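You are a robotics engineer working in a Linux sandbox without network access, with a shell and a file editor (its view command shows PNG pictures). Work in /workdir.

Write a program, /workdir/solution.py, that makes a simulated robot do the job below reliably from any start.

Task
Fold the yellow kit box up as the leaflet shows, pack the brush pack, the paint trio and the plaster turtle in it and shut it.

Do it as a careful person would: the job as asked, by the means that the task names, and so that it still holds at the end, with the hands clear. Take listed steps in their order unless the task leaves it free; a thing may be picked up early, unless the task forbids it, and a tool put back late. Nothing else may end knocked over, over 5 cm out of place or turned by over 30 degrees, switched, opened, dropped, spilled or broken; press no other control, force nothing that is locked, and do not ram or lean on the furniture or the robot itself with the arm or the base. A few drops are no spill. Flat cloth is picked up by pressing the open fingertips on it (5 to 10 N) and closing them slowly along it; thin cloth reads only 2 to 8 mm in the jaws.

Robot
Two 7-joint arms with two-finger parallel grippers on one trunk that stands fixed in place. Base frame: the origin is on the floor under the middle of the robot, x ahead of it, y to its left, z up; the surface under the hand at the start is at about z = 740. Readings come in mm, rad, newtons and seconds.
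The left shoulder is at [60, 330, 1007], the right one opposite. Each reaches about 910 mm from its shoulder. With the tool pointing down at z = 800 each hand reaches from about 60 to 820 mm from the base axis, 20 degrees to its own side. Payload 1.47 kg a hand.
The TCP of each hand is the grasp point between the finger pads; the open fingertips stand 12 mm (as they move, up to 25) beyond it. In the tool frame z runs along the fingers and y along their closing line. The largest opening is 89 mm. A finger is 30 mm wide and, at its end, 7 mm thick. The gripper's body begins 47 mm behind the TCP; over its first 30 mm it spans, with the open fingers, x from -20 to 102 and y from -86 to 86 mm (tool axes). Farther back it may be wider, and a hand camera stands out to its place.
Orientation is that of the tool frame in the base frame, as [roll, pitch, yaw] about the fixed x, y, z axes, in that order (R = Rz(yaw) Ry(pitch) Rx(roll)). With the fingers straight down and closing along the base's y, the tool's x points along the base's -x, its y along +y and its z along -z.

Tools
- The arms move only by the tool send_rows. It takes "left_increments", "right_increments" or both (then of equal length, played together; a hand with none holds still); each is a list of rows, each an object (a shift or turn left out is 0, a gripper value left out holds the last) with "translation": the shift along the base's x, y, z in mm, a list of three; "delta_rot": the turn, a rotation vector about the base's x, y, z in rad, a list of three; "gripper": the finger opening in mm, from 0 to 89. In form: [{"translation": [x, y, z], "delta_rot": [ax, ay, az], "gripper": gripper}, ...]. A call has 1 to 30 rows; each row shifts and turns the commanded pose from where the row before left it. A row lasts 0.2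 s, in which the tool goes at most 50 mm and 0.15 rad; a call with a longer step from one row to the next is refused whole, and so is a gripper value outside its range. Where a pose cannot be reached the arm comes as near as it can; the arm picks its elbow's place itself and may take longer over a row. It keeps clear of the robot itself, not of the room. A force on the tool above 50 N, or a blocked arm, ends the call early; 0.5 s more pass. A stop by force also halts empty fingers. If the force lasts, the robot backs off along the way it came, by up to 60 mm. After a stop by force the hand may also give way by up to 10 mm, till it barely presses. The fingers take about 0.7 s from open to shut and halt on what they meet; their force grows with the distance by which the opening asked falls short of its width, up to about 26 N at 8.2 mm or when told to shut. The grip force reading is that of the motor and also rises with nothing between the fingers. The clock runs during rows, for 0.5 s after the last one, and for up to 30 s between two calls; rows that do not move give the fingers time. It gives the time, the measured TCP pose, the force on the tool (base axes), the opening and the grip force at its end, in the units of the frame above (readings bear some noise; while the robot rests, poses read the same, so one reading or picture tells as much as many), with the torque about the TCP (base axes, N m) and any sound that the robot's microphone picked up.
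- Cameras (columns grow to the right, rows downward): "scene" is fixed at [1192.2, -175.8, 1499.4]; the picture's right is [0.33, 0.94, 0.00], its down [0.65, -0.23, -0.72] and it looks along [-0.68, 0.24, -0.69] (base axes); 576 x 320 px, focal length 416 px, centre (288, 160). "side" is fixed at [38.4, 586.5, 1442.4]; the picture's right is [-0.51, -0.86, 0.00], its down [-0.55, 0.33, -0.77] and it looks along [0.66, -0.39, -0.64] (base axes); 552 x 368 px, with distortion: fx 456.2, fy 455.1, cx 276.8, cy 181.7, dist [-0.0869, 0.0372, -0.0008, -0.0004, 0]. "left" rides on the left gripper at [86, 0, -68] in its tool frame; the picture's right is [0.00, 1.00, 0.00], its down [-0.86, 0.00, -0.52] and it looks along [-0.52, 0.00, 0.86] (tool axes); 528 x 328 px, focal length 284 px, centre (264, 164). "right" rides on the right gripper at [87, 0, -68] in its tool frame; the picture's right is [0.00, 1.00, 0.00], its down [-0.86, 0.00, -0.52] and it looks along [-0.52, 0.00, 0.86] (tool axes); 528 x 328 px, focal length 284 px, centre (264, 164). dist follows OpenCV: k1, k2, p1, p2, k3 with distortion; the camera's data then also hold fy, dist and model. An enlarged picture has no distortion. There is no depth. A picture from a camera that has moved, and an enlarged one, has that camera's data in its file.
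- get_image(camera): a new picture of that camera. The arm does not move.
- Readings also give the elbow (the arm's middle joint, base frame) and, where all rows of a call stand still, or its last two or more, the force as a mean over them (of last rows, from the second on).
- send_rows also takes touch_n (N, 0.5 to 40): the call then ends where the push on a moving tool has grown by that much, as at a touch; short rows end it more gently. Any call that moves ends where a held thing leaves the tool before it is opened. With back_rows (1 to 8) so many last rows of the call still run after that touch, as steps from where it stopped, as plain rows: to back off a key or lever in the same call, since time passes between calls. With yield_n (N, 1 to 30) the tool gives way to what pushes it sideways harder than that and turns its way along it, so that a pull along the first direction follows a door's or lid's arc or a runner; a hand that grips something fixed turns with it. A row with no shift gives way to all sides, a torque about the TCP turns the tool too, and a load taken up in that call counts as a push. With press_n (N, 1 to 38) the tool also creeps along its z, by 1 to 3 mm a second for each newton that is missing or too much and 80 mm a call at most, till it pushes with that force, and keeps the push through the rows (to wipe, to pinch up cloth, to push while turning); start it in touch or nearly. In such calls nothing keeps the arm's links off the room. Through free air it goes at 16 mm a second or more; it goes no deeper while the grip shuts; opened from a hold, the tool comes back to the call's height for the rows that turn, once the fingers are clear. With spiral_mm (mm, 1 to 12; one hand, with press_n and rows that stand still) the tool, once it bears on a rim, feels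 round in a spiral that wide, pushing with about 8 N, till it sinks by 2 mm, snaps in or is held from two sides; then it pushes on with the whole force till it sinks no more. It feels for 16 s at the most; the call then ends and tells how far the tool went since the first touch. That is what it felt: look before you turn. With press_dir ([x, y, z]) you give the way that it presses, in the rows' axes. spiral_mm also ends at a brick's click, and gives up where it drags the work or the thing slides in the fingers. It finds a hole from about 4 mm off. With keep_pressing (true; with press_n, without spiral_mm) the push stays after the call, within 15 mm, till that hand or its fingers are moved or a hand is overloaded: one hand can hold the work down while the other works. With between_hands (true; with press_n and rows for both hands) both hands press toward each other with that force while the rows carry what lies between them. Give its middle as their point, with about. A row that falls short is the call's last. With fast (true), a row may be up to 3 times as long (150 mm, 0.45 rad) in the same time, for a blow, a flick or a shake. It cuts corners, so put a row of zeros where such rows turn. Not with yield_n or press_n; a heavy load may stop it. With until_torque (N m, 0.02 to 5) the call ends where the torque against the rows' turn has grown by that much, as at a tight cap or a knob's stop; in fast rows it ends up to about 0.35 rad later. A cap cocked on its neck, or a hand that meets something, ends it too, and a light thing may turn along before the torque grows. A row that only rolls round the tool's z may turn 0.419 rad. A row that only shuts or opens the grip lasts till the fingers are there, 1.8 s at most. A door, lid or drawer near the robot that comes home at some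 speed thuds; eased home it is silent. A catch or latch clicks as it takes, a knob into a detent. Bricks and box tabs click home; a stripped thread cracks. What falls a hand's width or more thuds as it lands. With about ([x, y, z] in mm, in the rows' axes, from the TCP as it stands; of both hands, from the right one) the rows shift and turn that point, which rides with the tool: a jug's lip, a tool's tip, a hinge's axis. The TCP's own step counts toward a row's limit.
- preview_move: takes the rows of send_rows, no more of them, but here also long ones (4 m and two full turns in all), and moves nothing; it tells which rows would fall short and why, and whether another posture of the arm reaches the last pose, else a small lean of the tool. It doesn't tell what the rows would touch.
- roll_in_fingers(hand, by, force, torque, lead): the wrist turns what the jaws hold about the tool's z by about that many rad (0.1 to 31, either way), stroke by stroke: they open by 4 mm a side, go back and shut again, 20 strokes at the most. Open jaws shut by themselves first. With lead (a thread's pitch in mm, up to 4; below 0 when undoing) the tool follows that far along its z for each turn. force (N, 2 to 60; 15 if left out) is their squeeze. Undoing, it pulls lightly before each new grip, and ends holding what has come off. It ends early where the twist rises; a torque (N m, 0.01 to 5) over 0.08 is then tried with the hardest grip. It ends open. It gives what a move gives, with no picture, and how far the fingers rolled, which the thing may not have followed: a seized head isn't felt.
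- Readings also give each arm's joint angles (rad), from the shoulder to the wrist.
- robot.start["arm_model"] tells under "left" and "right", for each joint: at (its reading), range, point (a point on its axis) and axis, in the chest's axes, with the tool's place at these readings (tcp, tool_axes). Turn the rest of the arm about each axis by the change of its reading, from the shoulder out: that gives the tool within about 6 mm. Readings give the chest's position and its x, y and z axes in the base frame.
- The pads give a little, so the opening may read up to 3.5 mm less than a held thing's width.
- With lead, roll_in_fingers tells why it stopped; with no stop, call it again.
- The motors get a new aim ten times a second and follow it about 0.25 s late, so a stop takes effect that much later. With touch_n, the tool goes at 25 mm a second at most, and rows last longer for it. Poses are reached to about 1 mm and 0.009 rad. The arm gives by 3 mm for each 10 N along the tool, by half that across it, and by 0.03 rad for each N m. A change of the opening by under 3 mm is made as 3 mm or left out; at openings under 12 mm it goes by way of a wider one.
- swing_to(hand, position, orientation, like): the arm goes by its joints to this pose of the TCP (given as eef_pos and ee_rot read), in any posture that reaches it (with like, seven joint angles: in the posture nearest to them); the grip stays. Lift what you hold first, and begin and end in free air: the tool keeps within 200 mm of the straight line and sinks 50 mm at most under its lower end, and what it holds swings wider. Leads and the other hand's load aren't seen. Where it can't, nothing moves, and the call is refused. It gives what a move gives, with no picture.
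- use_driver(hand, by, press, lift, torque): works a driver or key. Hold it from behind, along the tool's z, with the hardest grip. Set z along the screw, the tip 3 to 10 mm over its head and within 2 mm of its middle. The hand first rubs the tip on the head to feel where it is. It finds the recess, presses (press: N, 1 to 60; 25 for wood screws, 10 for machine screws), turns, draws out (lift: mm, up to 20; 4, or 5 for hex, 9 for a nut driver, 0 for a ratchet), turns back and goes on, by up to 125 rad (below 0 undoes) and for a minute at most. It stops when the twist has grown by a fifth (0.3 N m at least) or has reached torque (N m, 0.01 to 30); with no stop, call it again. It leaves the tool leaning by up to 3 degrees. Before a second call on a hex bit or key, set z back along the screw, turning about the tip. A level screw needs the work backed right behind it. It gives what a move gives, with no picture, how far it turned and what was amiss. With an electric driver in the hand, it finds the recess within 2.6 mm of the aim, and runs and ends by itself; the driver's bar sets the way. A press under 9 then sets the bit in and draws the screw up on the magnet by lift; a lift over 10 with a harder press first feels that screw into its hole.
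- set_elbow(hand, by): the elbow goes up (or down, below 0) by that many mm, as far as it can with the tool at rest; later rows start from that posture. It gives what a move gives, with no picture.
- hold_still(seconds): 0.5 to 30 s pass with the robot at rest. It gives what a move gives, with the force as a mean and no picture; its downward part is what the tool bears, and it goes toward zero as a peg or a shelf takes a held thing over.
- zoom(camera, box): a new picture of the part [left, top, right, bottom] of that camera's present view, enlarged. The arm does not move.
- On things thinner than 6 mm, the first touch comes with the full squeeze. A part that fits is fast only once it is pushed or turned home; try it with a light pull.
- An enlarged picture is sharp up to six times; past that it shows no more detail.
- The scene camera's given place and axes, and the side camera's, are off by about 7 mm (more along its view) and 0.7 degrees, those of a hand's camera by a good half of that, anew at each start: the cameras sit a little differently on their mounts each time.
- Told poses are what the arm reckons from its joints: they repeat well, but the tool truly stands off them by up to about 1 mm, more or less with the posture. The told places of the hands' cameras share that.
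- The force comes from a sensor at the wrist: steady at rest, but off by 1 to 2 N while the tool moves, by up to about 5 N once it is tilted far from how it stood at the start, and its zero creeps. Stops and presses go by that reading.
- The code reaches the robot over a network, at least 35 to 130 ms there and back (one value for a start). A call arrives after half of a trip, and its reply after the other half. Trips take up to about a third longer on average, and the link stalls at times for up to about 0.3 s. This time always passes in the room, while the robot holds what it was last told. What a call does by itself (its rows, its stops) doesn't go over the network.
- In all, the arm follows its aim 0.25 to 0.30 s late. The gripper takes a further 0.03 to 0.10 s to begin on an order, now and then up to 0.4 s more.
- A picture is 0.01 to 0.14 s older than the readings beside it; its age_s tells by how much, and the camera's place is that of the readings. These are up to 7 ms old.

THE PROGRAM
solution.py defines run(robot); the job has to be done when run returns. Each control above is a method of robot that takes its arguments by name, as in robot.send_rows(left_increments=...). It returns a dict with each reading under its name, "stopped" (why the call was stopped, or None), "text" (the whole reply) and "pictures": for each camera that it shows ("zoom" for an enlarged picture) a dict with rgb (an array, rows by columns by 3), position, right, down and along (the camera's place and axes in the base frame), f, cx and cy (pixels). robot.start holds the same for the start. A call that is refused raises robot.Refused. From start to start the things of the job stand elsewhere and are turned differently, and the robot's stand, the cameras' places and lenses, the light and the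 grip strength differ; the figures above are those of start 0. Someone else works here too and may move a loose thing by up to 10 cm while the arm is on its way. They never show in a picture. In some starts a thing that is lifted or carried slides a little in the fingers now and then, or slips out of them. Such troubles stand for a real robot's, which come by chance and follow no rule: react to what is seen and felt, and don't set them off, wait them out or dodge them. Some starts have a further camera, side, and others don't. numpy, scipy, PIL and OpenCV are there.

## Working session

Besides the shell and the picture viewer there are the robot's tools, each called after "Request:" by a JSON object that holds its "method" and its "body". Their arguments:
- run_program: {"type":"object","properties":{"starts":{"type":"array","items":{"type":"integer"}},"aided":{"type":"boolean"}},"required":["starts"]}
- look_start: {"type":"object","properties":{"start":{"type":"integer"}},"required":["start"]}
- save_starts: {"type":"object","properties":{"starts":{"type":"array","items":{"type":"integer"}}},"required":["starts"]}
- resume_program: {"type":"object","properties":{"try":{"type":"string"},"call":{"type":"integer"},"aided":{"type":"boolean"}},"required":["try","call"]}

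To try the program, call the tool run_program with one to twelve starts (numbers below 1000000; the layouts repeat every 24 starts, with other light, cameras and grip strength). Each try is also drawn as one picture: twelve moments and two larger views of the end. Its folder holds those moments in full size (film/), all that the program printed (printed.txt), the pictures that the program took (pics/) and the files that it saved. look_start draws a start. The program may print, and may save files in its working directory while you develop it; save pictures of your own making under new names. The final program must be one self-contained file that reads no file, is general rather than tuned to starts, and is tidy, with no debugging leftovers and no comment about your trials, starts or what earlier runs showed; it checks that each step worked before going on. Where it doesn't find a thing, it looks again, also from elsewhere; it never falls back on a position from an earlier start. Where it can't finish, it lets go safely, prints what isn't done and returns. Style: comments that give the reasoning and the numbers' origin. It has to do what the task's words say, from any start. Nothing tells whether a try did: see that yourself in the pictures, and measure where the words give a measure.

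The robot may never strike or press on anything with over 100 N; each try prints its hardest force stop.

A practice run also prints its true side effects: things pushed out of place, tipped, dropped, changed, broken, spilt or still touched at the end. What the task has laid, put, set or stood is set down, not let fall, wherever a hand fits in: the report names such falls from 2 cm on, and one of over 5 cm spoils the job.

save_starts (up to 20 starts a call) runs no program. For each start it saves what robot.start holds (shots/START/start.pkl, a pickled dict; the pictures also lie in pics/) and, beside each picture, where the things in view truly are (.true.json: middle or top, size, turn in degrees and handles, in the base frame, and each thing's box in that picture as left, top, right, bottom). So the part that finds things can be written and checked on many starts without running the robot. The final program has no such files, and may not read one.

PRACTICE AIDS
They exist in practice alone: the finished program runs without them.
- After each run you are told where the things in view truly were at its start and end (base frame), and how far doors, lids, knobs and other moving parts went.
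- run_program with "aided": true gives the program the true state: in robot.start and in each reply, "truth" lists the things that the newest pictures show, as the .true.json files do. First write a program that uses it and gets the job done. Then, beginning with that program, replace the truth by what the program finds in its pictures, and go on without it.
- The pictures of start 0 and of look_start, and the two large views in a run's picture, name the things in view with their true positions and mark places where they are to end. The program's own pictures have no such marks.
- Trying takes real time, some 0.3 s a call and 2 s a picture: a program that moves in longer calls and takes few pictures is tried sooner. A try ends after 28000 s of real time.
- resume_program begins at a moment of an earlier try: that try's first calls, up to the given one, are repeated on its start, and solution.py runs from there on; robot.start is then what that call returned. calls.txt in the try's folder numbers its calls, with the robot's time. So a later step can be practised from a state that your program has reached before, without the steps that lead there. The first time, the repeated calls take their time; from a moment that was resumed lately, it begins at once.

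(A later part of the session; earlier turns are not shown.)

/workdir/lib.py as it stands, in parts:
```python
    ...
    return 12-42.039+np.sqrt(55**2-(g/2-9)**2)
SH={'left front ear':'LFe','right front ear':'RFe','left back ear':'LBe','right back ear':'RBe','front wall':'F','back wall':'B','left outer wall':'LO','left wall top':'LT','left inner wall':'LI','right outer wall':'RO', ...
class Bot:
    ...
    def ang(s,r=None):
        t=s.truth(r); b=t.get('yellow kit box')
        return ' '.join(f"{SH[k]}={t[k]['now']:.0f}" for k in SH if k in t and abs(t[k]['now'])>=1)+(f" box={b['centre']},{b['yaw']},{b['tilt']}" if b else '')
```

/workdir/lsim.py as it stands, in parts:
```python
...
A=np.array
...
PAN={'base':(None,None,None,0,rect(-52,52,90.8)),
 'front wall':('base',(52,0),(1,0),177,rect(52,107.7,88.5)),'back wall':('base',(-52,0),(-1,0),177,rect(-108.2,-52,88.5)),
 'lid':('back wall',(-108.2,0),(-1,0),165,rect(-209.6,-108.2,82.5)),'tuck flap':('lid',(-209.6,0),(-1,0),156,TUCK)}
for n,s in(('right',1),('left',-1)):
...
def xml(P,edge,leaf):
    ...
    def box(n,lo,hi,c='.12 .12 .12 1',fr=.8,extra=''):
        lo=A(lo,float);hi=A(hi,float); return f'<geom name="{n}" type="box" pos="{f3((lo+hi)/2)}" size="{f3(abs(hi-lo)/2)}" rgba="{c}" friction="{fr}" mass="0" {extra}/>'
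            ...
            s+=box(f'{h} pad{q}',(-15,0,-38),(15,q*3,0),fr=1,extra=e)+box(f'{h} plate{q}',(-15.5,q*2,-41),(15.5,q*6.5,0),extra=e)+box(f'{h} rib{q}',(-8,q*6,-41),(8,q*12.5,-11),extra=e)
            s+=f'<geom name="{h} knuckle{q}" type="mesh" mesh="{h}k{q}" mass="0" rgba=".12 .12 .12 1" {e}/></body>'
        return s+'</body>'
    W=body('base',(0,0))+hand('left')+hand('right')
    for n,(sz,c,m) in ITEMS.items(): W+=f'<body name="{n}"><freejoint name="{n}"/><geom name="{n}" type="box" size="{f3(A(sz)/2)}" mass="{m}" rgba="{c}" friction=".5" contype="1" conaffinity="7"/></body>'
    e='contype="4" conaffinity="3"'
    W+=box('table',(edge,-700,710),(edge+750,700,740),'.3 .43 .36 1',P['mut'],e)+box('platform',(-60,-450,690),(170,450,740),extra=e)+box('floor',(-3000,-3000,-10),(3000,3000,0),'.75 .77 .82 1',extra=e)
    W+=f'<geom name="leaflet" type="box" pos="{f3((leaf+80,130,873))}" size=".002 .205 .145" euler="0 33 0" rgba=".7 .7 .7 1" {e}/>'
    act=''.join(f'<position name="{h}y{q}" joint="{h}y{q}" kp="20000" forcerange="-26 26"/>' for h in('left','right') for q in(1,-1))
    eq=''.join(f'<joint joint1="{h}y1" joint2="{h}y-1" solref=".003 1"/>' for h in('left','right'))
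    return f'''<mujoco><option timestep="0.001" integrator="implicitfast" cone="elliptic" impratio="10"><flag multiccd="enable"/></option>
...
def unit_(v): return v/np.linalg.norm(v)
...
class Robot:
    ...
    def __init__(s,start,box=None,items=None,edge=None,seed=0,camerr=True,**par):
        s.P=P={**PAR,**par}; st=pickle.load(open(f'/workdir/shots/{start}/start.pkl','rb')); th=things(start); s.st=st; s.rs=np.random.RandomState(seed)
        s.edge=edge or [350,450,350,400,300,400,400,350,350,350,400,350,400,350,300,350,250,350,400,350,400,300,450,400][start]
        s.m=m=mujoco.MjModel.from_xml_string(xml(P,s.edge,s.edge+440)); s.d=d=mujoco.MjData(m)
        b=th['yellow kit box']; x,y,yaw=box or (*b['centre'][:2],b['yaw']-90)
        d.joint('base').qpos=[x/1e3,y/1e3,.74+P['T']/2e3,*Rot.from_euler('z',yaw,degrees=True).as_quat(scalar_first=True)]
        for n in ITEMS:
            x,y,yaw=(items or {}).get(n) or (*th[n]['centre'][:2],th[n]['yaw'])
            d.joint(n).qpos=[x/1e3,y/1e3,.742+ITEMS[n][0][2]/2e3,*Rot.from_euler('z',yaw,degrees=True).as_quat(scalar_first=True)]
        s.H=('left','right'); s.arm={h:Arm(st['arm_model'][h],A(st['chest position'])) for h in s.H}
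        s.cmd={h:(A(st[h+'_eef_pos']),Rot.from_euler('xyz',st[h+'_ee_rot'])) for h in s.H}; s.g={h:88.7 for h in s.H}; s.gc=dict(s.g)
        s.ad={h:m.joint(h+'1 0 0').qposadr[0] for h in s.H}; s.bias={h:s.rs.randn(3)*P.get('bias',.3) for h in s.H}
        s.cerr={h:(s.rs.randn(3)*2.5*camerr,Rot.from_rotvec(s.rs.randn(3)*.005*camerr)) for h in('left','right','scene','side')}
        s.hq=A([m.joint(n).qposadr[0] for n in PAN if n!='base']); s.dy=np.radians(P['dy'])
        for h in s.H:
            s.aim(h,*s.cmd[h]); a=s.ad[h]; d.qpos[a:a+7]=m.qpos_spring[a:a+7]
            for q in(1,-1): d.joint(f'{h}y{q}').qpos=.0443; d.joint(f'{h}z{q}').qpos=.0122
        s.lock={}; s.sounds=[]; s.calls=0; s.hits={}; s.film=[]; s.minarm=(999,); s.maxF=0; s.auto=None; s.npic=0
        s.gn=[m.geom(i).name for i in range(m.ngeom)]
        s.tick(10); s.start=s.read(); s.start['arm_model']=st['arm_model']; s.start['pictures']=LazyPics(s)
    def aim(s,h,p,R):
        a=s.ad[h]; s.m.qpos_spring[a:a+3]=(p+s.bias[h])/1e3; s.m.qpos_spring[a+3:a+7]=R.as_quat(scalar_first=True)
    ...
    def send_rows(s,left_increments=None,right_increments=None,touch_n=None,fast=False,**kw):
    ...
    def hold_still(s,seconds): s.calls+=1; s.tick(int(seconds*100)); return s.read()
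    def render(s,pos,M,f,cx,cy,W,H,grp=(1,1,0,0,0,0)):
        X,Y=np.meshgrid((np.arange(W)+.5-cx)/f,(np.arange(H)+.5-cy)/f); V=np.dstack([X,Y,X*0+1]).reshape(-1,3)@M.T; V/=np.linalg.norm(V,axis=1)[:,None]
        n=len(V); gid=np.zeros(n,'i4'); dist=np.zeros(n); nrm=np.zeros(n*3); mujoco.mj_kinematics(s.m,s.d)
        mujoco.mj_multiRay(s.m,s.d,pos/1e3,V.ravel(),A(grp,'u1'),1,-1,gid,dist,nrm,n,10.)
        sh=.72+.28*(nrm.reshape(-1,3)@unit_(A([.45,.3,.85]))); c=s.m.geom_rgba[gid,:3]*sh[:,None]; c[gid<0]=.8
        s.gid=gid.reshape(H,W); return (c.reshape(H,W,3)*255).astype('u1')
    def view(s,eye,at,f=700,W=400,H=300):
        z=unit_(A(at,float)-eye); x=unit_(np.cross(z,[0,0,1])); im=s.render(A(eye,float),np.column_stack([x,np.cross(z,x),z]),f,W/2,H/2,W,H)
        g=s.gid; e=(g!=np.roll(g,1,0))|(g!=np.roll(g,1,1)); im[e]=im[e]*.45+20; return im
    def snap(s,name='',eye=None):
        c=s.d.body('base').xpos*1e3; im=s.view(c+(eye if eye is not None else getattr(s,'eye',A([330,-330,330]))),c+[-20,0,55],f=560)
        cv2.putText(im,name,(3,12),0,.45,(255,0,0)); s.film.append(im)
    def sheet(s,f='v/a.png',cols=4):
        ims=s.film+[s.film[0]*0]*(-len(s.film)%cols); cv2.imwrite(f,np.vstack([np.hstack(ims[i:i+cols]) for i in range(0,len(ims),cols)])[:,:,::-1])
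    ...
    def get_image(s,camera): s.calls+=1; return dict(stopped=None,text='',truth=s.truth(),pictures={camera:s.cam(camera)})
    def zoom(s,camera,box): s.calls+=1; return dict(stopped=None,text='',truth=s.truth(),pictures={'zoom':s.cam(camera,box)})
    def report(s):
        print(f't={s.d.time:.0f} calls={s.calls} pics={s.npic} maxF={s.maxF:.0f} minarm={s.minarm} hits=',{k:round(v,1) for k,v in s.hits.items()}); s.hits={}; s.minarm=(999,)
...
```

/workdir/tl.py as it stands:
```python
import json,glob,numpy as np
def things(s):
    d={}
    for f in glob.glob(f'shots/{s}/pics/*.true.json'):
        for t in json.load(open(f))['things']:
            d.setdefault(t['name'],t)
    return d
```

View /workdir/v/a.png

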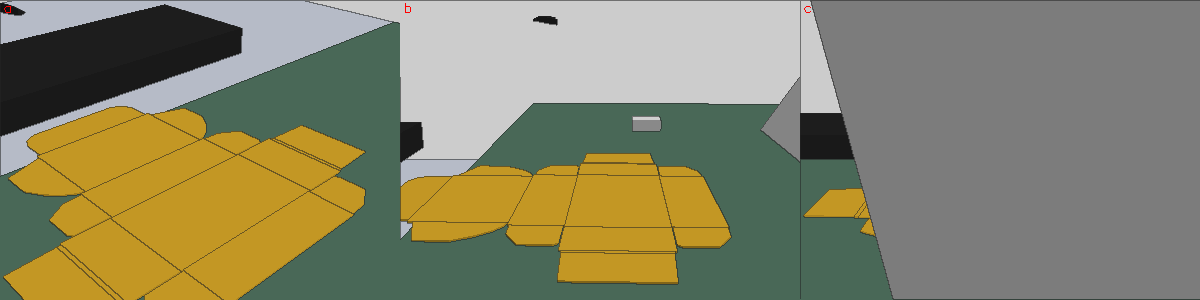

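```bash
cd /workdir
cat > p_move.py <<'E'
import numpy as np
import cv2
from scipy.spatial.transform import Rotation as Rot

LEFT, RIGHT = 1, -1
NAME = {LEFT: 'left', RIGHT: 'right'}
TABLE = 740.0
CARD = 1.8


class Trouble(Exception):
    """A step could not be done."""


def cos(a):
    return np.cos(np.radians(a))


def sin(a):
    return np.sin(np.radians(a))


def wrap(a):
    return (a + 180) % 360 - 180


def turn2(v, a):
    v = np.asarray(v, float)
    return v @ np.array([[cos(a), sin(a)], [-sin(a), cos(a)]])


def fingertip(g):
    """How far the fingertips stand beyond the TCP: they ride on 55 mm links."""
    return np.sqrt(55 ** 2 - (g / 2 - 9) ** 2) - 29.8


def attitude(az, lean):
    return Rot.from_rotvec(np.radians([-lean[1], lean[0], 0])) * Rot.from_euler('xz', [180, az], degrees=True)


def tcp_of(w):
    """A way point is [x, y, z, az, lean x, lean y, opening, pad]."""
    R = attitude(w[3], w[4:6])
    return w[:3] - R.apply([0, w[7] * w[6] / 2, fingertip(w[6])]), R


class Frame:
    def __init__(self, x=0., y=0., yaw=0.):
        self.xy, self.yaw = np.array([x, y], float), float(yaw)

    def out(self, p):
        return self.xy + turn2(p, self.yaw)

    def into(self, p):
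        return turn2(np.asarray(p, float) - self.xy, -self.yaw)

    def way(self, side, X, Y, Z, az=0, lean=(0, 0), g=0, pad=0):
        return np.array([*self.out([X, side * Y]), TABLE + Z, side * az + self.yaw,
                         *turn2([lean[0], side * lean[1]], self.yaw), g, side * pad])


ROOM = Frame()


class Arms:
    def __init__(self, robot):
        self.robot, self.now = robot, robot.start
        self.at, self.aim = {}, {}
        for side in NAME:
            az = -side * 180 if self.read(side, 'joint angles')[6] < 0 else side * 180
            self.at[side] = np.array([0, 0, 0, az, 0, 0, self.read(side, 'grip_width'), 0.])
            self.resync(side)

    def read(self, side, what):
        return np.asarray(self.now[f'{NAME[side]}_{what}'], float)

    def pose(self, side):
        return self.read(side, 'eef_pos'), Rot.from_euler('xyz', self.read(side, 'ee_rot'))

    def measured(self, side):
        p, R = self.pose(side)
        w = self.at[side].copy()
        up = -R.apply([0, 0, 1])
        w[4:6] = up[:2] * np.degrees(np.arccos(np.clip(up[2], -1, 1))) / max(np.hypot(*up[:2]), 1e-9)
        x = (Rot.from_rotvec(np.radians([w[5], -w[4], 0])) * R).apply([1, 0, 0])
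        w[3] += wrap(np.degrees(np.arctan2(x[1], x[0])) - w[3])
        w[:3] = p + R.apply([0, w[7] * w[6] / 2, fingertip(w[6])])
        return w

    def resync(self, side):
        self.at[side], self.aim[side] = self.measured(side), self.pose(side)

    def go(self, paths, step=45, turn=8, **options):
        tracks = {s: [] for s in paths}
        for i in range(max(len(p) for p in paths.values())):
            legs = {s: (tracks[s][-1] if tracks[s] else self.at[s], p[min(i, len(p) - 1)]) for s, p in paths.items()}
            n = 1
            while True:
                cut = {s: np.linspace(a, b, n + 1) for s, (a, b) in legs.items()}
                if all(self.short(c, step, turn) for c in cut.values()):
                    break
                n += 1
            for s in paths:
                tracks[s] += list(cut[s][1:])
        for i in range(0, len(next(iter(tracks.values()))), 30):
            rows = {}
            for s, track in tracks.items():
                rows[NAME[s] + '_increments'] = part = []
                for w in track[i:i + 30]:
                    p, R = tcp_of(w)
                    part.append({'translation': (p - self.aim[s][0]).tolist(),
                                 'delta_rot': (R * self.aim[s][1].inv()).as_rotvec().tolist()})
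                    if w[6] != self.at[s][6]:
                        part[-1]['gripper'] = float(w[6])
                    self.at[s], self.aim[s] = w, (p, R)
            self.now = self.robot.send_rows(**rows, **options)
            self.short_of = [f'{k}: {v}' for k, v in self.now.items() if 'reach' in k]
            if self.now['stopped'] or self.short_of:
                for s in paths:
                    self.resync(s)
                return False
        return True

    @staticmethod
    def short(ways, step, turn):
        poses = [tcp_of(w) for w in ways]
        return np.abs(ways[1, 3:6] - ways[0, 3:6]).max() < 30 and all(
            np.linalg.norm(q[0] - p[0]) <= step and np.degrees((q[1] * p[1].inv()).magnitude()) <= turn
            for p, q in zip(poses, poses[1:]))

    def move(self, side, *ways, **options):
        self.both({side: ways}, **options)

    def both(self, paths, **options):
        if not self.go(paths, **options):
            raise Trouble(f'a move was cut short ({self.now["stopped"] or self.short_of})')

    def raised(self, side, dz=0, z=None, g=None):
        w = self.at[side].copy()
        w[2] = w[2] + dz if z is None else TABLE + z
        if g is not None:
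            w[6] = g
        return w

    def grip(self, side, g):
        """Work the fingers with the TCP at rest."""
        self.now = self.robot.send_rows(**{NAME[side] + '_increments': [{'gripper': float(g)}]})
        w, (p, R) = self.at[side].copy(), self.aim[side]
        w[6] = g
        w[:3] = p + R.apply([0, w[7] * g / 2, fingertip(g)])
        self.at[side] = w
E
cat > p_fold.py <<'E'


class Job:
    def __init__(self, robot):
        self.robot, self.arms = robot, Arms(robot)
        self.box = None

    def note(self, *a):
        pass

    def rest(self, side, z=230):
        return ROOM.way(side, 450, 330, z, 0, (0, 20), 0)

    def press(self, side, way, depth=6):
        """Put the fingertips on the card at `way` and lean on them."""
        a = self.arms
        over, on = way.copy(), way.copy()
        over[2] += 12
        on[2] -= depth
        a.move(side, over)
        a.move(side, way, on, step=12)
        self.note('press', a.read(side, 'wrist_force'))

    def hold(self, side, X, Y, lean, via=120):
        b = self.box
        z = CARD + 6.5 * sin(lean)
        self.arms.move(side, b.way(side, X, Y + 20, via, 0, (0, lean)))
        self.press(side, b.way(side, X, Y, z, 0, (0, lean)))

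    def drag(self, side, wall, goal, az):
        """Slide the card by one outer wall."""
        a, b = self.arms, self.box
        def way(f, z):
            return np.array([*f.out([0, wall * 119]), TABLE + z, f.yaw + az, 0, 0, 76, 0])
        a.move(side, way(b, 110))
        self.press(side, way(b, CARD), 2.5)
        n = int(abs(goal.yaw - b.yaw) / 8) + 1
        m0, m1 = b.out([-42, 0]), goal.out([-42, 0])
        ways = []
        for t in np.linspace(0, 1, n + 1)[1:]:
            yaw = b.yaw + t * (goal.yaw - b.yaw)
            ways.append(way(Frame(*(m0 + t * (m1 - m0) + turn2([42, 0], yaw)), yaw), CARD - 2.5))
        a.move(side, *ways, step=20)
        self.note('dragged', a.read(side, 'wrist_force'))
        a.move(side, a.raised(side, 10), a.raised(side, z=110))
        self.box = goal

    def back_wall(self):
        a, b, s = self.arms, self.box, RIGHT
        self.hold(LEFT, 0, 125, 45)

        def scoop(t, r=50.8, lean=20, under=8):
            # The pad's lower edge, `under` mm down the pad from where the flap's edge lies on it.
            return b.way(s, -209.6 - r * cos(t) + under * sin(lean), 0, 1 + r * sin(t) - under * cos(lean), 90, (-lean, 0), 50, -1)
        out = scoop(0, 58)
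        a.move(s, out + [0, 0, 110, 0, 0, 0, 0, 0], out + [0, 0, 20, 0, 0, 0, 0, 0])
        a.move(s, out, scoop(0, 50), step=10)
        self.note('at tuck', a.read(s, 'wrist_force'))
        a.move(s, *[scoop(t, 49.5) for t in (3, 7, 12, 18, 25, 32, 40, 48)], scoop(60, 50, 25, 16), scoop(62, 50, 28, 24))
        self.note('tuck up', a.read(s, 'wrist_force'))

        def carry(wall, lid, tuck, g=0, slack=0):
            # Angles above the table, seen from the robot's side; the fingertips are 24 mm from the tuck's crease.
            X = -52 - 56.2 * cos(wall) - (101.4 - slack) * cos(wall + lid) - 24 * cos(tuck)
            Z = 1 + 56.2 * sin(wall) + (101.4 - slack) * sin(wall + lid) + 24 * sin(tuck)
            return b.way(s, X, 0, Z, 90, (tuck - 90, 0), g, -1)
        a.move(s, *[carry(0, 0, 62, g) for g in (38, 26, 14, 0, 0, 0)])
        self.note('pinched', a.read(s, 'wrist_force'), a.read(s, 'grip_width'))
        a.move(s, *[carry(t, 0, 62 + t * .5, 0, min(1, t / 15)) for t in range(6, 121, 6)])
        self.note('back over', a.read(s, 'wrist_force'))
        a.move(s, *[carry(t, 0, t, 0, 1) for t in (112, 104, 96, 88, 80)])
        self.note('back return', a.read(s, 'wrist_force'))
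        a.move(s, *[carry(w, l, 70, 0, 0) for w, l in ((86, -20), (88, -30), (90, -42), (90, -55))])
        self.note('lid back', a.read(s, 'wrist_force'))
        a.move(s, *[carry(90, l, 75, 0, 0) for l in (-45, -33)])
        a.grip(s, 60)
        a.both({s: [a.raised(s, 60), self.rest(s, 260)], LEFT: [a.raised(LEFT, 20), a.raised(LEFT, 110)]})

    def lift_edge(self, s, way, L):
        """Start a flat flap upward with the rubber pad against its edge; way(r, z) places the pad's lower edge."""
        a = self.arms
        a.move(s, way(L + 5, 90), way(L + 5, 10))
        a.move(s, way(L + 5, 0), step=5)
        self.note('down', a.read(s, 'wrist_force'))
        a.move(s, way(L - 1.5, 0), step=3)
        self.note('at edge', a.read(s, 'wrist_force'))
        a.move(s, *[way(L * cos(t) - 2.5 - .2 * min(t, 15) - .1 * max(t - 15, 0), L * sin(t)) for t in (0, 1, 3, 6, 9, 12, 15, 18, 22, 26, 30, 35, 40)])
        self.note('lifted', a.read(s, 'wrist_force'))

    def front_wall(self):
        a, b, s = self.arms, self.box, RIGHT
        self.hold(LEFT, -5, 70, 35)

        def way(r, z, lean=3):
            return b.way(s, 52 + r, 35, z, 90, (lean, 0), 50, 1)
        self.lift_edge(s, way, 55.7)
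        a.move(s, way(55.7 * cos(55), 36), *[way(42 * cos(t) + sin(t), 1 + 42 * sin(t) - cos(t)) for t in (70, 82, 94, 104, 114)])
        self.note('front over', a.read(s, 'wrist_force'))
        a.move(s, way(15, 42), way(20, 110))

    def ears(self, s):
        a, b = self.arms, self.box

        def way(X, Y, Z=20):
            return b.way(s, X, Y, Z, 0, (0, 45))
        for end in (-1, 1):
            a.move(s, way(0, 200, 70), way(end * 82, 175, 40), way(end * 82, 122))
            a.move(s, *[way(end * (52 + 16 - 34 * sin(t) - 16 * max(0, t - 45) / 45), 88.5 + 5 + 30 * cos(t)) for t in (0, 15, 30, 45, 60, 75, 90)], step=15)
            self.note('ear', end)
        a.move(s, way(0, 93), way(0, 88.5 + 5.5 - 37 * np.tan(np.radians(25))), step=10)
        self.note('ears over')
        a.move(s, way(0, 125, 25))

    def side_wall(self, s):
        a, b = self.arms, self.box

        def way(Y, Z, lean=3, g=50):
            return b.way(s, 0, Y, Z, 0, (0, lean), g, -1)
        self.lift_edge(s, lambda r, z: way(149.5 + r, z), 57)
        a.move(s, way(149.5 + 57 * cos(55), 36), way(149.5 + 36 * cos(70), 34, 12), way(149.5 + 32 * cos(75), 32, 15))
        self.note('inner up')

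        def carry(t, g=0):
            d = 75 + t / 6
            return way(90.8 + 57.5 * cos(t) + 32 * cos(d), 1 + 57.5 * sin(t) + 34 * sin(d), 90 - d, g)
        a.move(s, *[carry(0, g) for g in (38, 26, 14, 0, 0, 0)])
        self.note('pinched', a.read(s, 'wrist_force'))
        a.move(s, *[carry(t) for t in range(9, 91, 9)])
        self.note('outer up', a.read(s, 'wrist_force'))
        a.move(s, *[carry(90, g) for g in (15, 30, 50)])
        a.move(s, *[way(88 + 34 * cos(t), 58 + 34 * sin(t), 0) for t in (105, 120, 135, 150, 165)])
        self.note('rolled')
E
cat > dev.py <<'E'


np.set_printoptions(precision=1, suppress=True, linewidth=200)
SH={'left front ear':'LFe','right front ear':'RFe','left back ear':'LBe','right back ear':'RBe','front wall':'F','back wall':'B','left outer wall':'LO','left wall top':'LT','left inner wall':'LI','right outer wall':'RO','right wall top':'RT','right inner wall':'RI','lid':'Lid','left lid wing':'LW','right lid wing':'RW','tuck flap':'Tk'}
class Dev(Job):
    def truth(s,r=None):
        t=(r or s.arms.now).get('truth') or []
        if isinstance(t,dict): t=t['things']
        return {x['name'].replace('yellow kit box ',''):x for x in t}
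    def ang(s,r=None):
        t=s.truth(r); b=t.get('yellow kit box')
        return ' '.join(f"{SH[k]}={t[k]['now']:.0f}" if k in t else SH[k]+'?' for k in SH if k not in t or abs(t[k]['now'])>=1.5)+(f" box={b['centre']},{wrap(b['yaw']-90):.1f},{b['tilt']}" if b else '')
    def note(s,*a):
        n=s.arms.now; snd=[f'{k}:{v}' for k,v in n.items() if 'sound' in k or 'hear' in k or 'micro' in k]
        print(f"{n['t']:.0f}",*a,'|',s.ang(),*snd)
        if hasattr(s.robot,'snap') and getattr(s,'snaps',1): s.robot.snap(str(a[0]))
    def locate(s):
        b=s.truth().get('yellow kit box') or s.truth(s.robot.get_image(camera='scene'))['yellow kit box']
        s.box=Frame(*b['centre'][:2],wrap(b['yaw']-90))
    def shot(s,P=None,w=420,cam='scene'):
        if hasattr(s.robot,'snap'): return
        if not hasattr(s,'cams'): s.cams={}
        if cam not in s.cams: s.cams[cam]=s.robot.start['pictures'].get(cam) or s.robot.get_image(camera=cam)['pictures'][cam]
        c=s.cams[cam]; P=np.array([*s.box.out([-30,0]),790]) if P is None else P
        d=P-c['position']; z=d@c['along']; x=c['cx']+c['f']*(d@c['right'])/z; y=c['cy']+c['f']*(d@c['down'])/z
        a=w/2*c['f']/z; H,W=c['rgb'].shape[:2]; b=a*H/W; x=np.clip(x,a,W-a); y=np.clip(y,b,H-b)
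        r=s.robot.zoom(camera=cam,box=[int(x-a),int(y-b),int(x+a),int(y+b)]); print('   shot',s.ang(r))
E
cat > lr.py <<'E'
import lsim,sys,importlib
def load(*parts):
    src=''.join(open(p).read() for p in parts); open('/tmp/sol_l.py','w').write(src); ns={}; exec(compile(src,'/tmp/sol_l.py','exec'),ns); return ns
PARK={'brush pack':(500,-400,0),'paint trio':(620,-400,0),'plaster turtle':(560,400,0)}
E
cat > t1.py <<'E'
from lr import *
globals().update(load('p_move.py','p_fold.py','dev.py'))
r=lsim.Robot(0,box=(560,30,20),items=PARK); r.eye=np.array([-100,-480,300])
j=Dev(r); a=j.arms
try:
    a.both({s:[j.rest(s)] for s in NAME}); j.locate()
    j.drag(LEFT,1,Frame(595,0,0),90); j.locate(); j.note('placed'); r.report()
    j.back_wall(); j.note('back done'); r.report()
    j.locate(); j.drag(LEFT,1,Frame(510,0,0),90); j.locate(); r.report()
    j.front_wall(); j.note('front done'); r.report()
finally: r.sheet(cols=5)
E
time python3 t1.py
```

```text
10 press [0.  0.1 7.1] |  box=[560.0, 30.0, 740.9],20.0,0.1
12 dragged [-2.8  1.   7.1] |  box=[592.9, 1.1, 741.0],0.7,0.1
13 placed |  box=[593.0, 1.0, 740.8],0.7,0.0
t=13 calls=6 pics=0 maxF=16 minarm=(np.float64(260.78826856237947), 'body', 'body', 1) hits= {}
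19 press [ 0.2  0.4 17.5] |  box=[593.0, 1.0, 740.8],0.7,0.1Traceback (most recent call last):
  File "/workdir/t1.py", line 8, in <module>
    j.back_wall(); j.note('back done'); r.report()
    ~~~~~~~~~~~^^
  File "/tmp/sol_l.py", line 207, in back_wall
    a.move(s, out + [0, 0, 110, 0, 0, 0, 0, 0], out + [0, 0, 20, 0, 0, 0, 0, 0])
    ~~~~~~^^^^^^^^^^^^^^^^^^^^^^^^^^^^^^^^^^^^^^^^^^^^^^^^^^^^^^^^^^^^^^^^^^^^^^
  File "/tmp/sol_l.py", line 132, in move
    self.both({side: ways}, **options)
    ~~~~~~~~~^^^^^^^^^^^^^^^^^^^^^^^^^
  File "/tmp/sol_l.py", line 136, in both
    raise Trouble(f'a move was cut short ({self.now["stopped"] or self.short_of})')
Trouble: a move was cut short (['right hand out of reach: row 13 short 0 0.19 q=[ 0.8  0.2  0.1  2.5 -0.9  0.4  3. ] p=[344.  -2. 783.]'])

real	0m4.772s
user	0m4.969s
sys	0m0.132s
```

View /workdir/v/a.png

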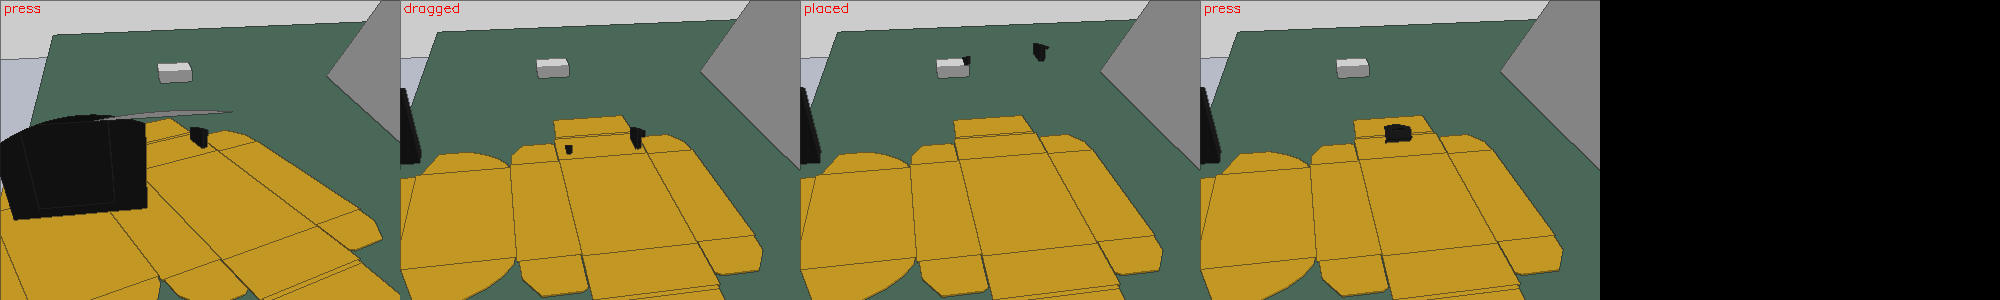

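```bash
cd /workdir && python3 - <<'E'
s=open('lsim.py').read()
i=s.index("    def render(s"); j=s.index("    def view(s")
s=s[:i]+'''    def hulls(s):
        from scipy.spatial import ConvexHull
        m=s.m; s.hull=[]
        for g in range(m.ngeom):
            t=m.geom_type[g]; z=m.geom_size[g]
            if t==7: k=m.geom_dataid[g]; v=m.mesh_vert[m.mesh_vertadr[k]:m.mesh_vertadr[k]+m.mesh_vertnum[k]].astype(float)
            elif t==6: v=A([(a,b,c) for a in(1,-1) for b in(1,-1) for c in(1,-1)])*z
            else: v=A([(z[0]*np.cos(a),z[0]*np.sin(a),c*z[1]) for a in np.arange(10)*np.pi/5 for c in(1,-1)])
            e=ConvexHull(v*1e3).equations; _,u=np.unique(np.round(e,2),axis=0,return_index=True); s.hull.append((v*1e3,e[u]))
    def render(s,pos,M,f,cx,cy,W,H,grp=(1,1,0,0,0,0)):
        if not hasattr(s,'hull'): s.hulls()
        X,Y=np.meshgrid((np.arange(W)+.5-cx)/f,(np.arange(H)+.5-cy)/f); V=np.dstack([X,Y,X*0+1]).astype('f4'); mujoco.mj_kinematics(s.m,s.d)
        dep=np.full((H,W),1e9,'f4'); gid=np.full((H,W),-1); im=np.full((H,W,3),.8,'f4'); L=unit_(A([.45,.3,.85]))
        for g,(v,e) in enumerate(s.hull):
            if not grp[s.m.geom_group[g]]: continue
            R=s.d.geom_xmat[g].reshape(3,3); p=s.d.geom_xpos[g]*1e3-pos; c=(v@R.T+p)@M
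            if c[:,2].max()<1: continue
            x0,y0,x1,y1=0,0,W,H
            if c[:,2].min()>1:
                u=c[:,:2]/c[:,2:]*f+[cx,cy]; x0,y0=np.clip(u.min(0)-1,0,[W,H]).astype(int); x1,y1=np.clip(u.max(0)+2,0,[W,H]).astype(int)
                if x1<=x0 or y1<=y0: continue
            n=e[:,:3]@R.T; dd=(n@p-e[:,3]).astype('f4'); den=V[y0:y1,x0:x1]@(n@M).T.astype('f4'); t=dd/np.where(den==0,1e-9,den)
            ti=np.where(den<0,t,-1e9); k=ti.argmax(2); ti=ti.max(2); to=np.where(den>=0,t,1e9).min(2); ok=(ti<to)&(ti>1)&(ti<dep[y0:y1,x0:x1])
            dep[y0:y1,x0:x1][ok]=ti[ok]; gid[y0:y1,x0:x1][ok]=g; im[y0:y1,x0:x1][ok]=(.72+.28*(n@L))[k[ok]][:,None]*s.m.geom_rgba[g,:3]
        s.gid=gid; return (im*255).astype('u1')
'''+s[j:]
open('lsim.py','w').write(s)
s=open('p_fold.py').read()
s=s.replace("under * cos(lean), 90, (-lean, 0), 50, -1)","under * cos(lean), -90, (-lean, 0), 50, 1)").replace("Z, 90, (tuck - 90, 0), g, -1)","Z, -90, (tuck - 90, 0), g, 1)")
open('p_fold.py','w').write(s)
E
time python3 t1.py
```

```text
10 press [0.  0.1 7.1] |  box=[560.0, 30.0, 740.9],20.0,0.1
12 dragged [-2.8  1.   7.1] |  box=[592.9, 1.1, 741.0],0.7,0.1
13 placed |  box=[593.0, 1.0, 740.8],0.7,0.0
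t=13 calls=6 pics=0 maxF=16 minarm=(np.float64(260.78826856237947), 'body', 'body', 1) hits= {}
19 press [ 0.2  0.4 17.5] |  box=[593.0, 1.0, 740.8],0.7,0.1
23 at tuck [-2.1 -0.3 -0.3] | B=2 Lid=2 Tk=-12 box=[593.3, 1.0, 740.8],0.8,0.0
26 tuck up [-18.5  -7.4   9.8] | LFe=2 Lid=29 Tk=-47 box=[608.5, 5.8, 740.7],2.7,0.1
27 pinched [-18.8  -9.    5.8] 23.07858479743484 | Lid=16 Tk=-19 box=[611.0, 7.0, 741.0],3.1,0.1Traceback (most recent call last):
  File "/workdir/t1.py", line 8, in <module>
    j.back_wall(); j.note('back done'); r.report()
    ~~~~~~~~~~~^^
  File "/tmp/sol_l.py", line 220, in back_wall
    a.move(s, *[carry(t, 0, 62 + t * .5, 0, min(1, t / 15)) for t in range(6, 121, 6)])
    ~~~~~~^^^^^^^^^^^^^^^^^^^^^^^^^^^^^^^^^^^^^^^^^^^^^^^^^^^^^^^^^^^^^^^^^^^^^^^^^^^^^
  File "/tmp/sol_l.py", line 132, in move
    self.both({side: ways}, **options)
    ~~~~~~~~~^^^^^^^^^^^^^^^^^^^^^^^^^
  File "/tmp/sol_l.py", line 136, in both
    raise Trouble(f'a move was cut short ({self.now["stopped"] or self.short_of})')
Trouble: a move was cut short (['right hand out of reach: row 16 short 22 0.01 q=[ 0.4  1.1  0.2  0.4  0.   2.  -1. ] p=[592.   1. 939.]'])

real	0m6.348s
user	0m6.441s
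sys	0m0.104s
```

View /workdir/v/a.png

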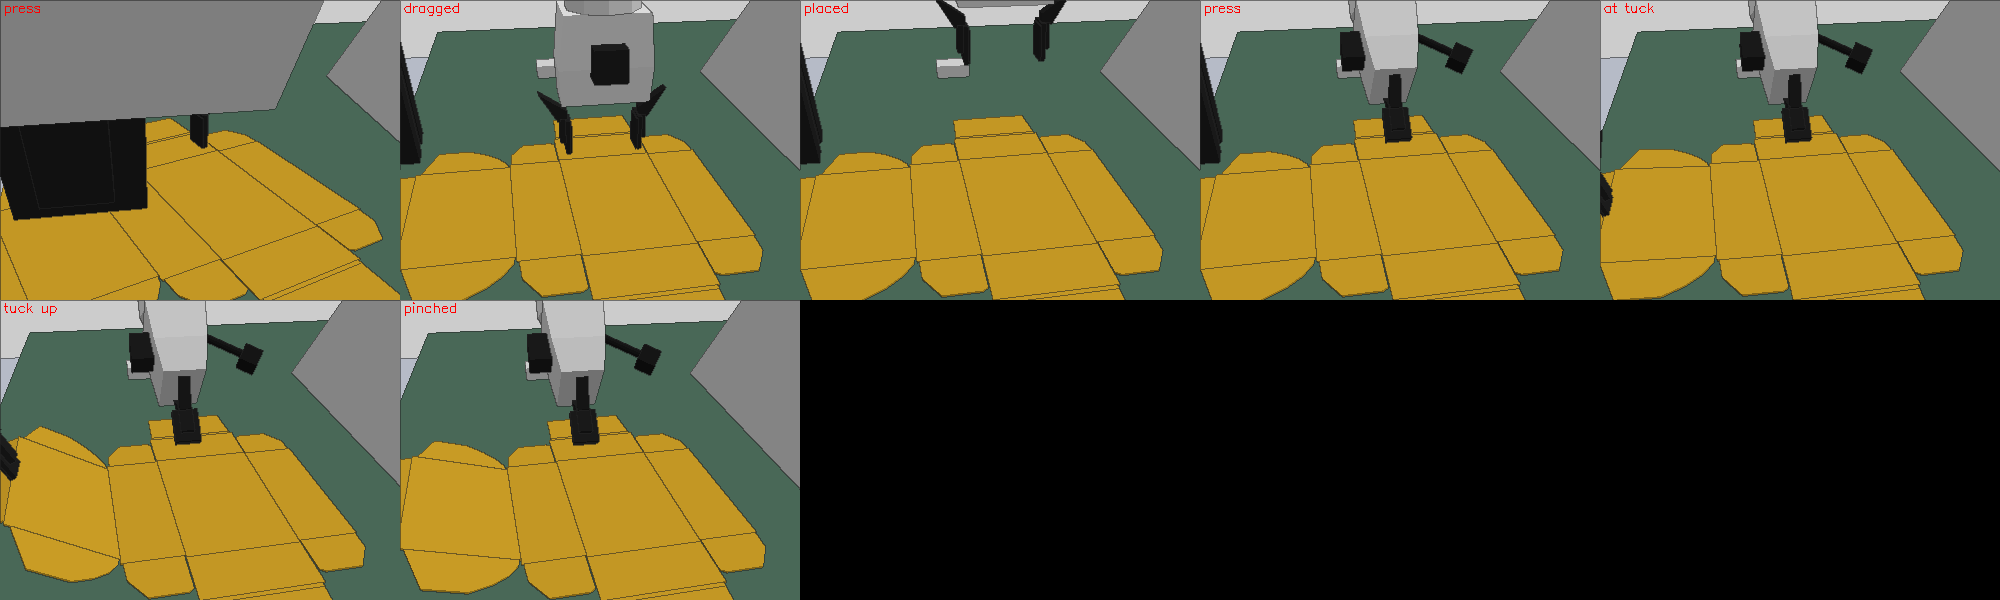

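```bash
cd /workdir && python3 - <<'E'
s=open('p_fold.py').read()
i=s.index("        def scoop("); j=s.index("    def lift_edge")
s=s[:i]+'''        def scoop(t, under, lean=30, g=76, out=0):
            # The pad's lower edge, `under` mm down the pad from where the flap's edge lies on it.
            return b.way(s, -209.6 - out - 50.8 * cos(t) + under * sin(lean), 0, 1 + 50.8 * sin(t) - under * cos(lean), -90, (-lean, 0), g, 1)
        clear = scoop(0, 29, out=18)
        a.move(s, clear + [0, 0, 130, 0, 0, 0, 0, 0], clear + [0, 0, 40, 0, 0, 0, 0, 0])
        a.move(s, clear, scoop(0, 29, out=3), step=15)
        self.note('at tuck', a.read(s, 'wrist_force'))
        a.move(s, *[scoop(t, u) for t, u in ((0, 23), (8, 21), (16, 20), (25, 19), (35, 18), (45, 18), (54, 20), (60, 26))])
        self.note('tuck up', a.read(s, 'wrist_force'))

        def carry(wall, lid, g=0, slack=0, tuck=60):
            # Angles above the table, seen from the robot's side; the fingertips are 25 mm from the tuck's crease.
            X = -52 - 56.2 * cos(wall) - (101.4 - slack) * cos(wall + lid) - 25 * cos(tuck) - sin(tuck)
            Z = 1 + 56.2 * sin(wall) + (101.4 - slack) * sin(wall + lid) + 25 * sin(tuck) - cos(tuck)
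            return b.way(s, X, 0, Z, -90, (tuck - 90, 0), g, 1)
        a.move(s, *[carry(0, 0, g) for g in (60, 45, 30, 15, 0, 0, 0)])
        self.note('pinched', a.read(s, 'wrist_force'), a.read(s, 'grip_width'))
        a.move(s, *[carry(t, 0, 0, min(1, t / 15)) for t in range(6, 67, 6)])
        self.note('back half', a.read(s, 'wrist_force'))
        a.move(s, *[carry(t, 0, 0, 1) for t in (58, 50, 42, 34, 26)])
        self.note('back return', a.read(s, 'wrist_force'))
        a.move(s, *[carry(w, l) for w, l in ((38, -20), (48, -30), (60, -42), (72, -52))])
        self.note('lid back', a.read(s, 'wrist_force'))
        a.move(s, *[carry(w, -55) for w in range(80, 121, 8)])
        self.note('back over', a.read(s, 'wrist_force'))
        a.move(s, *[carry(w, l) for w, l in ((110, -48), (100, -41), (90, -34))])
        a.grip(s, 50)
        a.both({s: [carry(90, -34, 25) * [1, 1, 1, 1, 1, 1, 2, 0] + [-25, 0, 45, 0, 0, 0, 0, 0]], LEFT: [a.raised(LEFT, 20)]})
        a.both({s: [self.rest(s, 260)], LEFT: [a.raised(LEFT, 110)]})

'''+s[j:]
open('p_fold.py','w').write(s)
s=open('t1.py').read().replace('595','588').replace('[-100,-480,300]','[-20,-560,200]')
open('t1.py','w').write(s)
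E
sed -i 's/c+\[-20,0,55\],f=560/c+getattr(s,"at",[-50,0,70]),f=getattr(s,"f",520)/' lsim.py
time python3 t1.py
```

```text
10 press [0.  0.1 7.1] |  box=[560.0, 30.0, 740.9],20.0,0.1
12 dragged [-2.8  1.2  7.1] |  box=[586.3, 1.1, 741.0],0.7,0.1
13 placed |  box=[586.4, 1.0, 740.8],0.7,0.0
t=13 calls=6 pics=0 maxF=14 minarm=(np.float64(260.78826856237947), 'body', 'body', 1) hits= {}
19 press [ 0.2  0.8 17.2] |  box=[586.4, 1.0, 740.8],0.7,0.0
24 at tuck [ 0.1  0.3 -0.2] |  box=[586.4, 0.9, 740.8],0.7,0.0
26 tuck up [-1.  -0.3  0.1] | Tk=62 box=[586.5, 0.9, 740.9],0.8,0.0
28 pinched [1.6 1.4 0.3] 1.4352297687464868 | Tk=59 box=[585.8, 0.5, 740.9],0.6,0.0
30 back half [-0.6 -0.2  0.6] | B=56 Lid=15 Tk=-11 box=[586.1, 0.6, 740.9],0.7,0.0
32 back return [-1.8 -1.   1.1] | B=17 Lid=13 Tk=30 box=[586.3, 0.7, 740.9],0.8,0.1
33 lid back [-1.  -0.2  0.9] | B=3 Lid=53 Tk=4 box=[586.4, 0.7, 741.0],0.8,0.1
35 back over [-0.3  1.3  0.2] | B=47 Lid=57 Tk=-43 box=[586.4, 0.7, 740.9],0.8,0.0
41 back done | B=13 Lid=28 Tk=-21 box=[586.3, 0.7, 741.2],0.8,0.4
t=41 calls=21 pics=0 maxF=17 minarm=(np.float64(139.68176946704668), 'fore', 'cam', 17) hits= {}
46 press [-0.2  0.1  7.2] | B=13 Lid=28 Tk=-21 box=[586.3, 0.7, 741.0],0.8,0.1
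47 dragged [ 2.6 -0.2  7.3] | B=13 Lid=28 Tk=-21 box=[515.6, -0.1, 740.9],0.7,0.1
t=49 calls=26 pics=0 maxF=17 minarm=(np.float64(379.85286388243014), 'lump', 'fing', 26) hits= {}
53 press [ 0.1  0.3 17.7] | B=13 Lid=28 Tk=-21 box=[515.5, -0.1, 740.9],0.7,0.1
58 down [-0.2 -0.1  1.8] | B=13 Lid=28 Tk=-21 box=[515.5, -0.1, 740.9],0.7,0.1
59 at edge [ 3.1 -0.   1.6] | B=12 Lid=28 Tk=-21 box=[515.5, -0.1, 740.9],0.7,0.1
62 lifted [ 8.2 -0.7  6.7] | F=42 B=13 Lid=28 Tk=-21 box=[512.0, 0.6, 740.9],-0.9,0.1Traceback (most recent call last):
  File "/workdir/t1.py", line 10, in <module>
    j.front_wall(); j.note('front done'); r.report()
    ~~~~~~~~~~~~^^
  File "/tmp/sol_l.py", line 251, in front_wall
    a.move(s, way(55.7 * cos(55), 36), *[way(42 * cos(t) + sin(t), 1 + 42 * sin(t) - cos(t)) for t in (70, 82, 94, 104, 114)])
    ~~~~~~^^^^^^^^^^^^^^^^^^^^^^^^^^^^^^^^^^^^^^^^^^^^^^^^^^^^^^^^^^^^^^^^^^^^^^^^^^^^^^^^^^^^^^^^^^^^^^^^^^^^^^^^^^^^^^^^^^^^
  File "/tmp/sol_l.py", line 132, in move
    self.both({side: ways}, **options)
    ~~~~~~~~~^^^^^^^^^^^^^^^^^^^^^^^^^
  File "/tmp/sol_l.py", line 136, in both
    raise Trouble(f'a move was cut short ({self.now["stopped"] or self.short_of})')
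Trouble: a move was cut short (force above 50 N (right))

real	0m11.260s
user	0m11.213s
sys	0m0.135s
```

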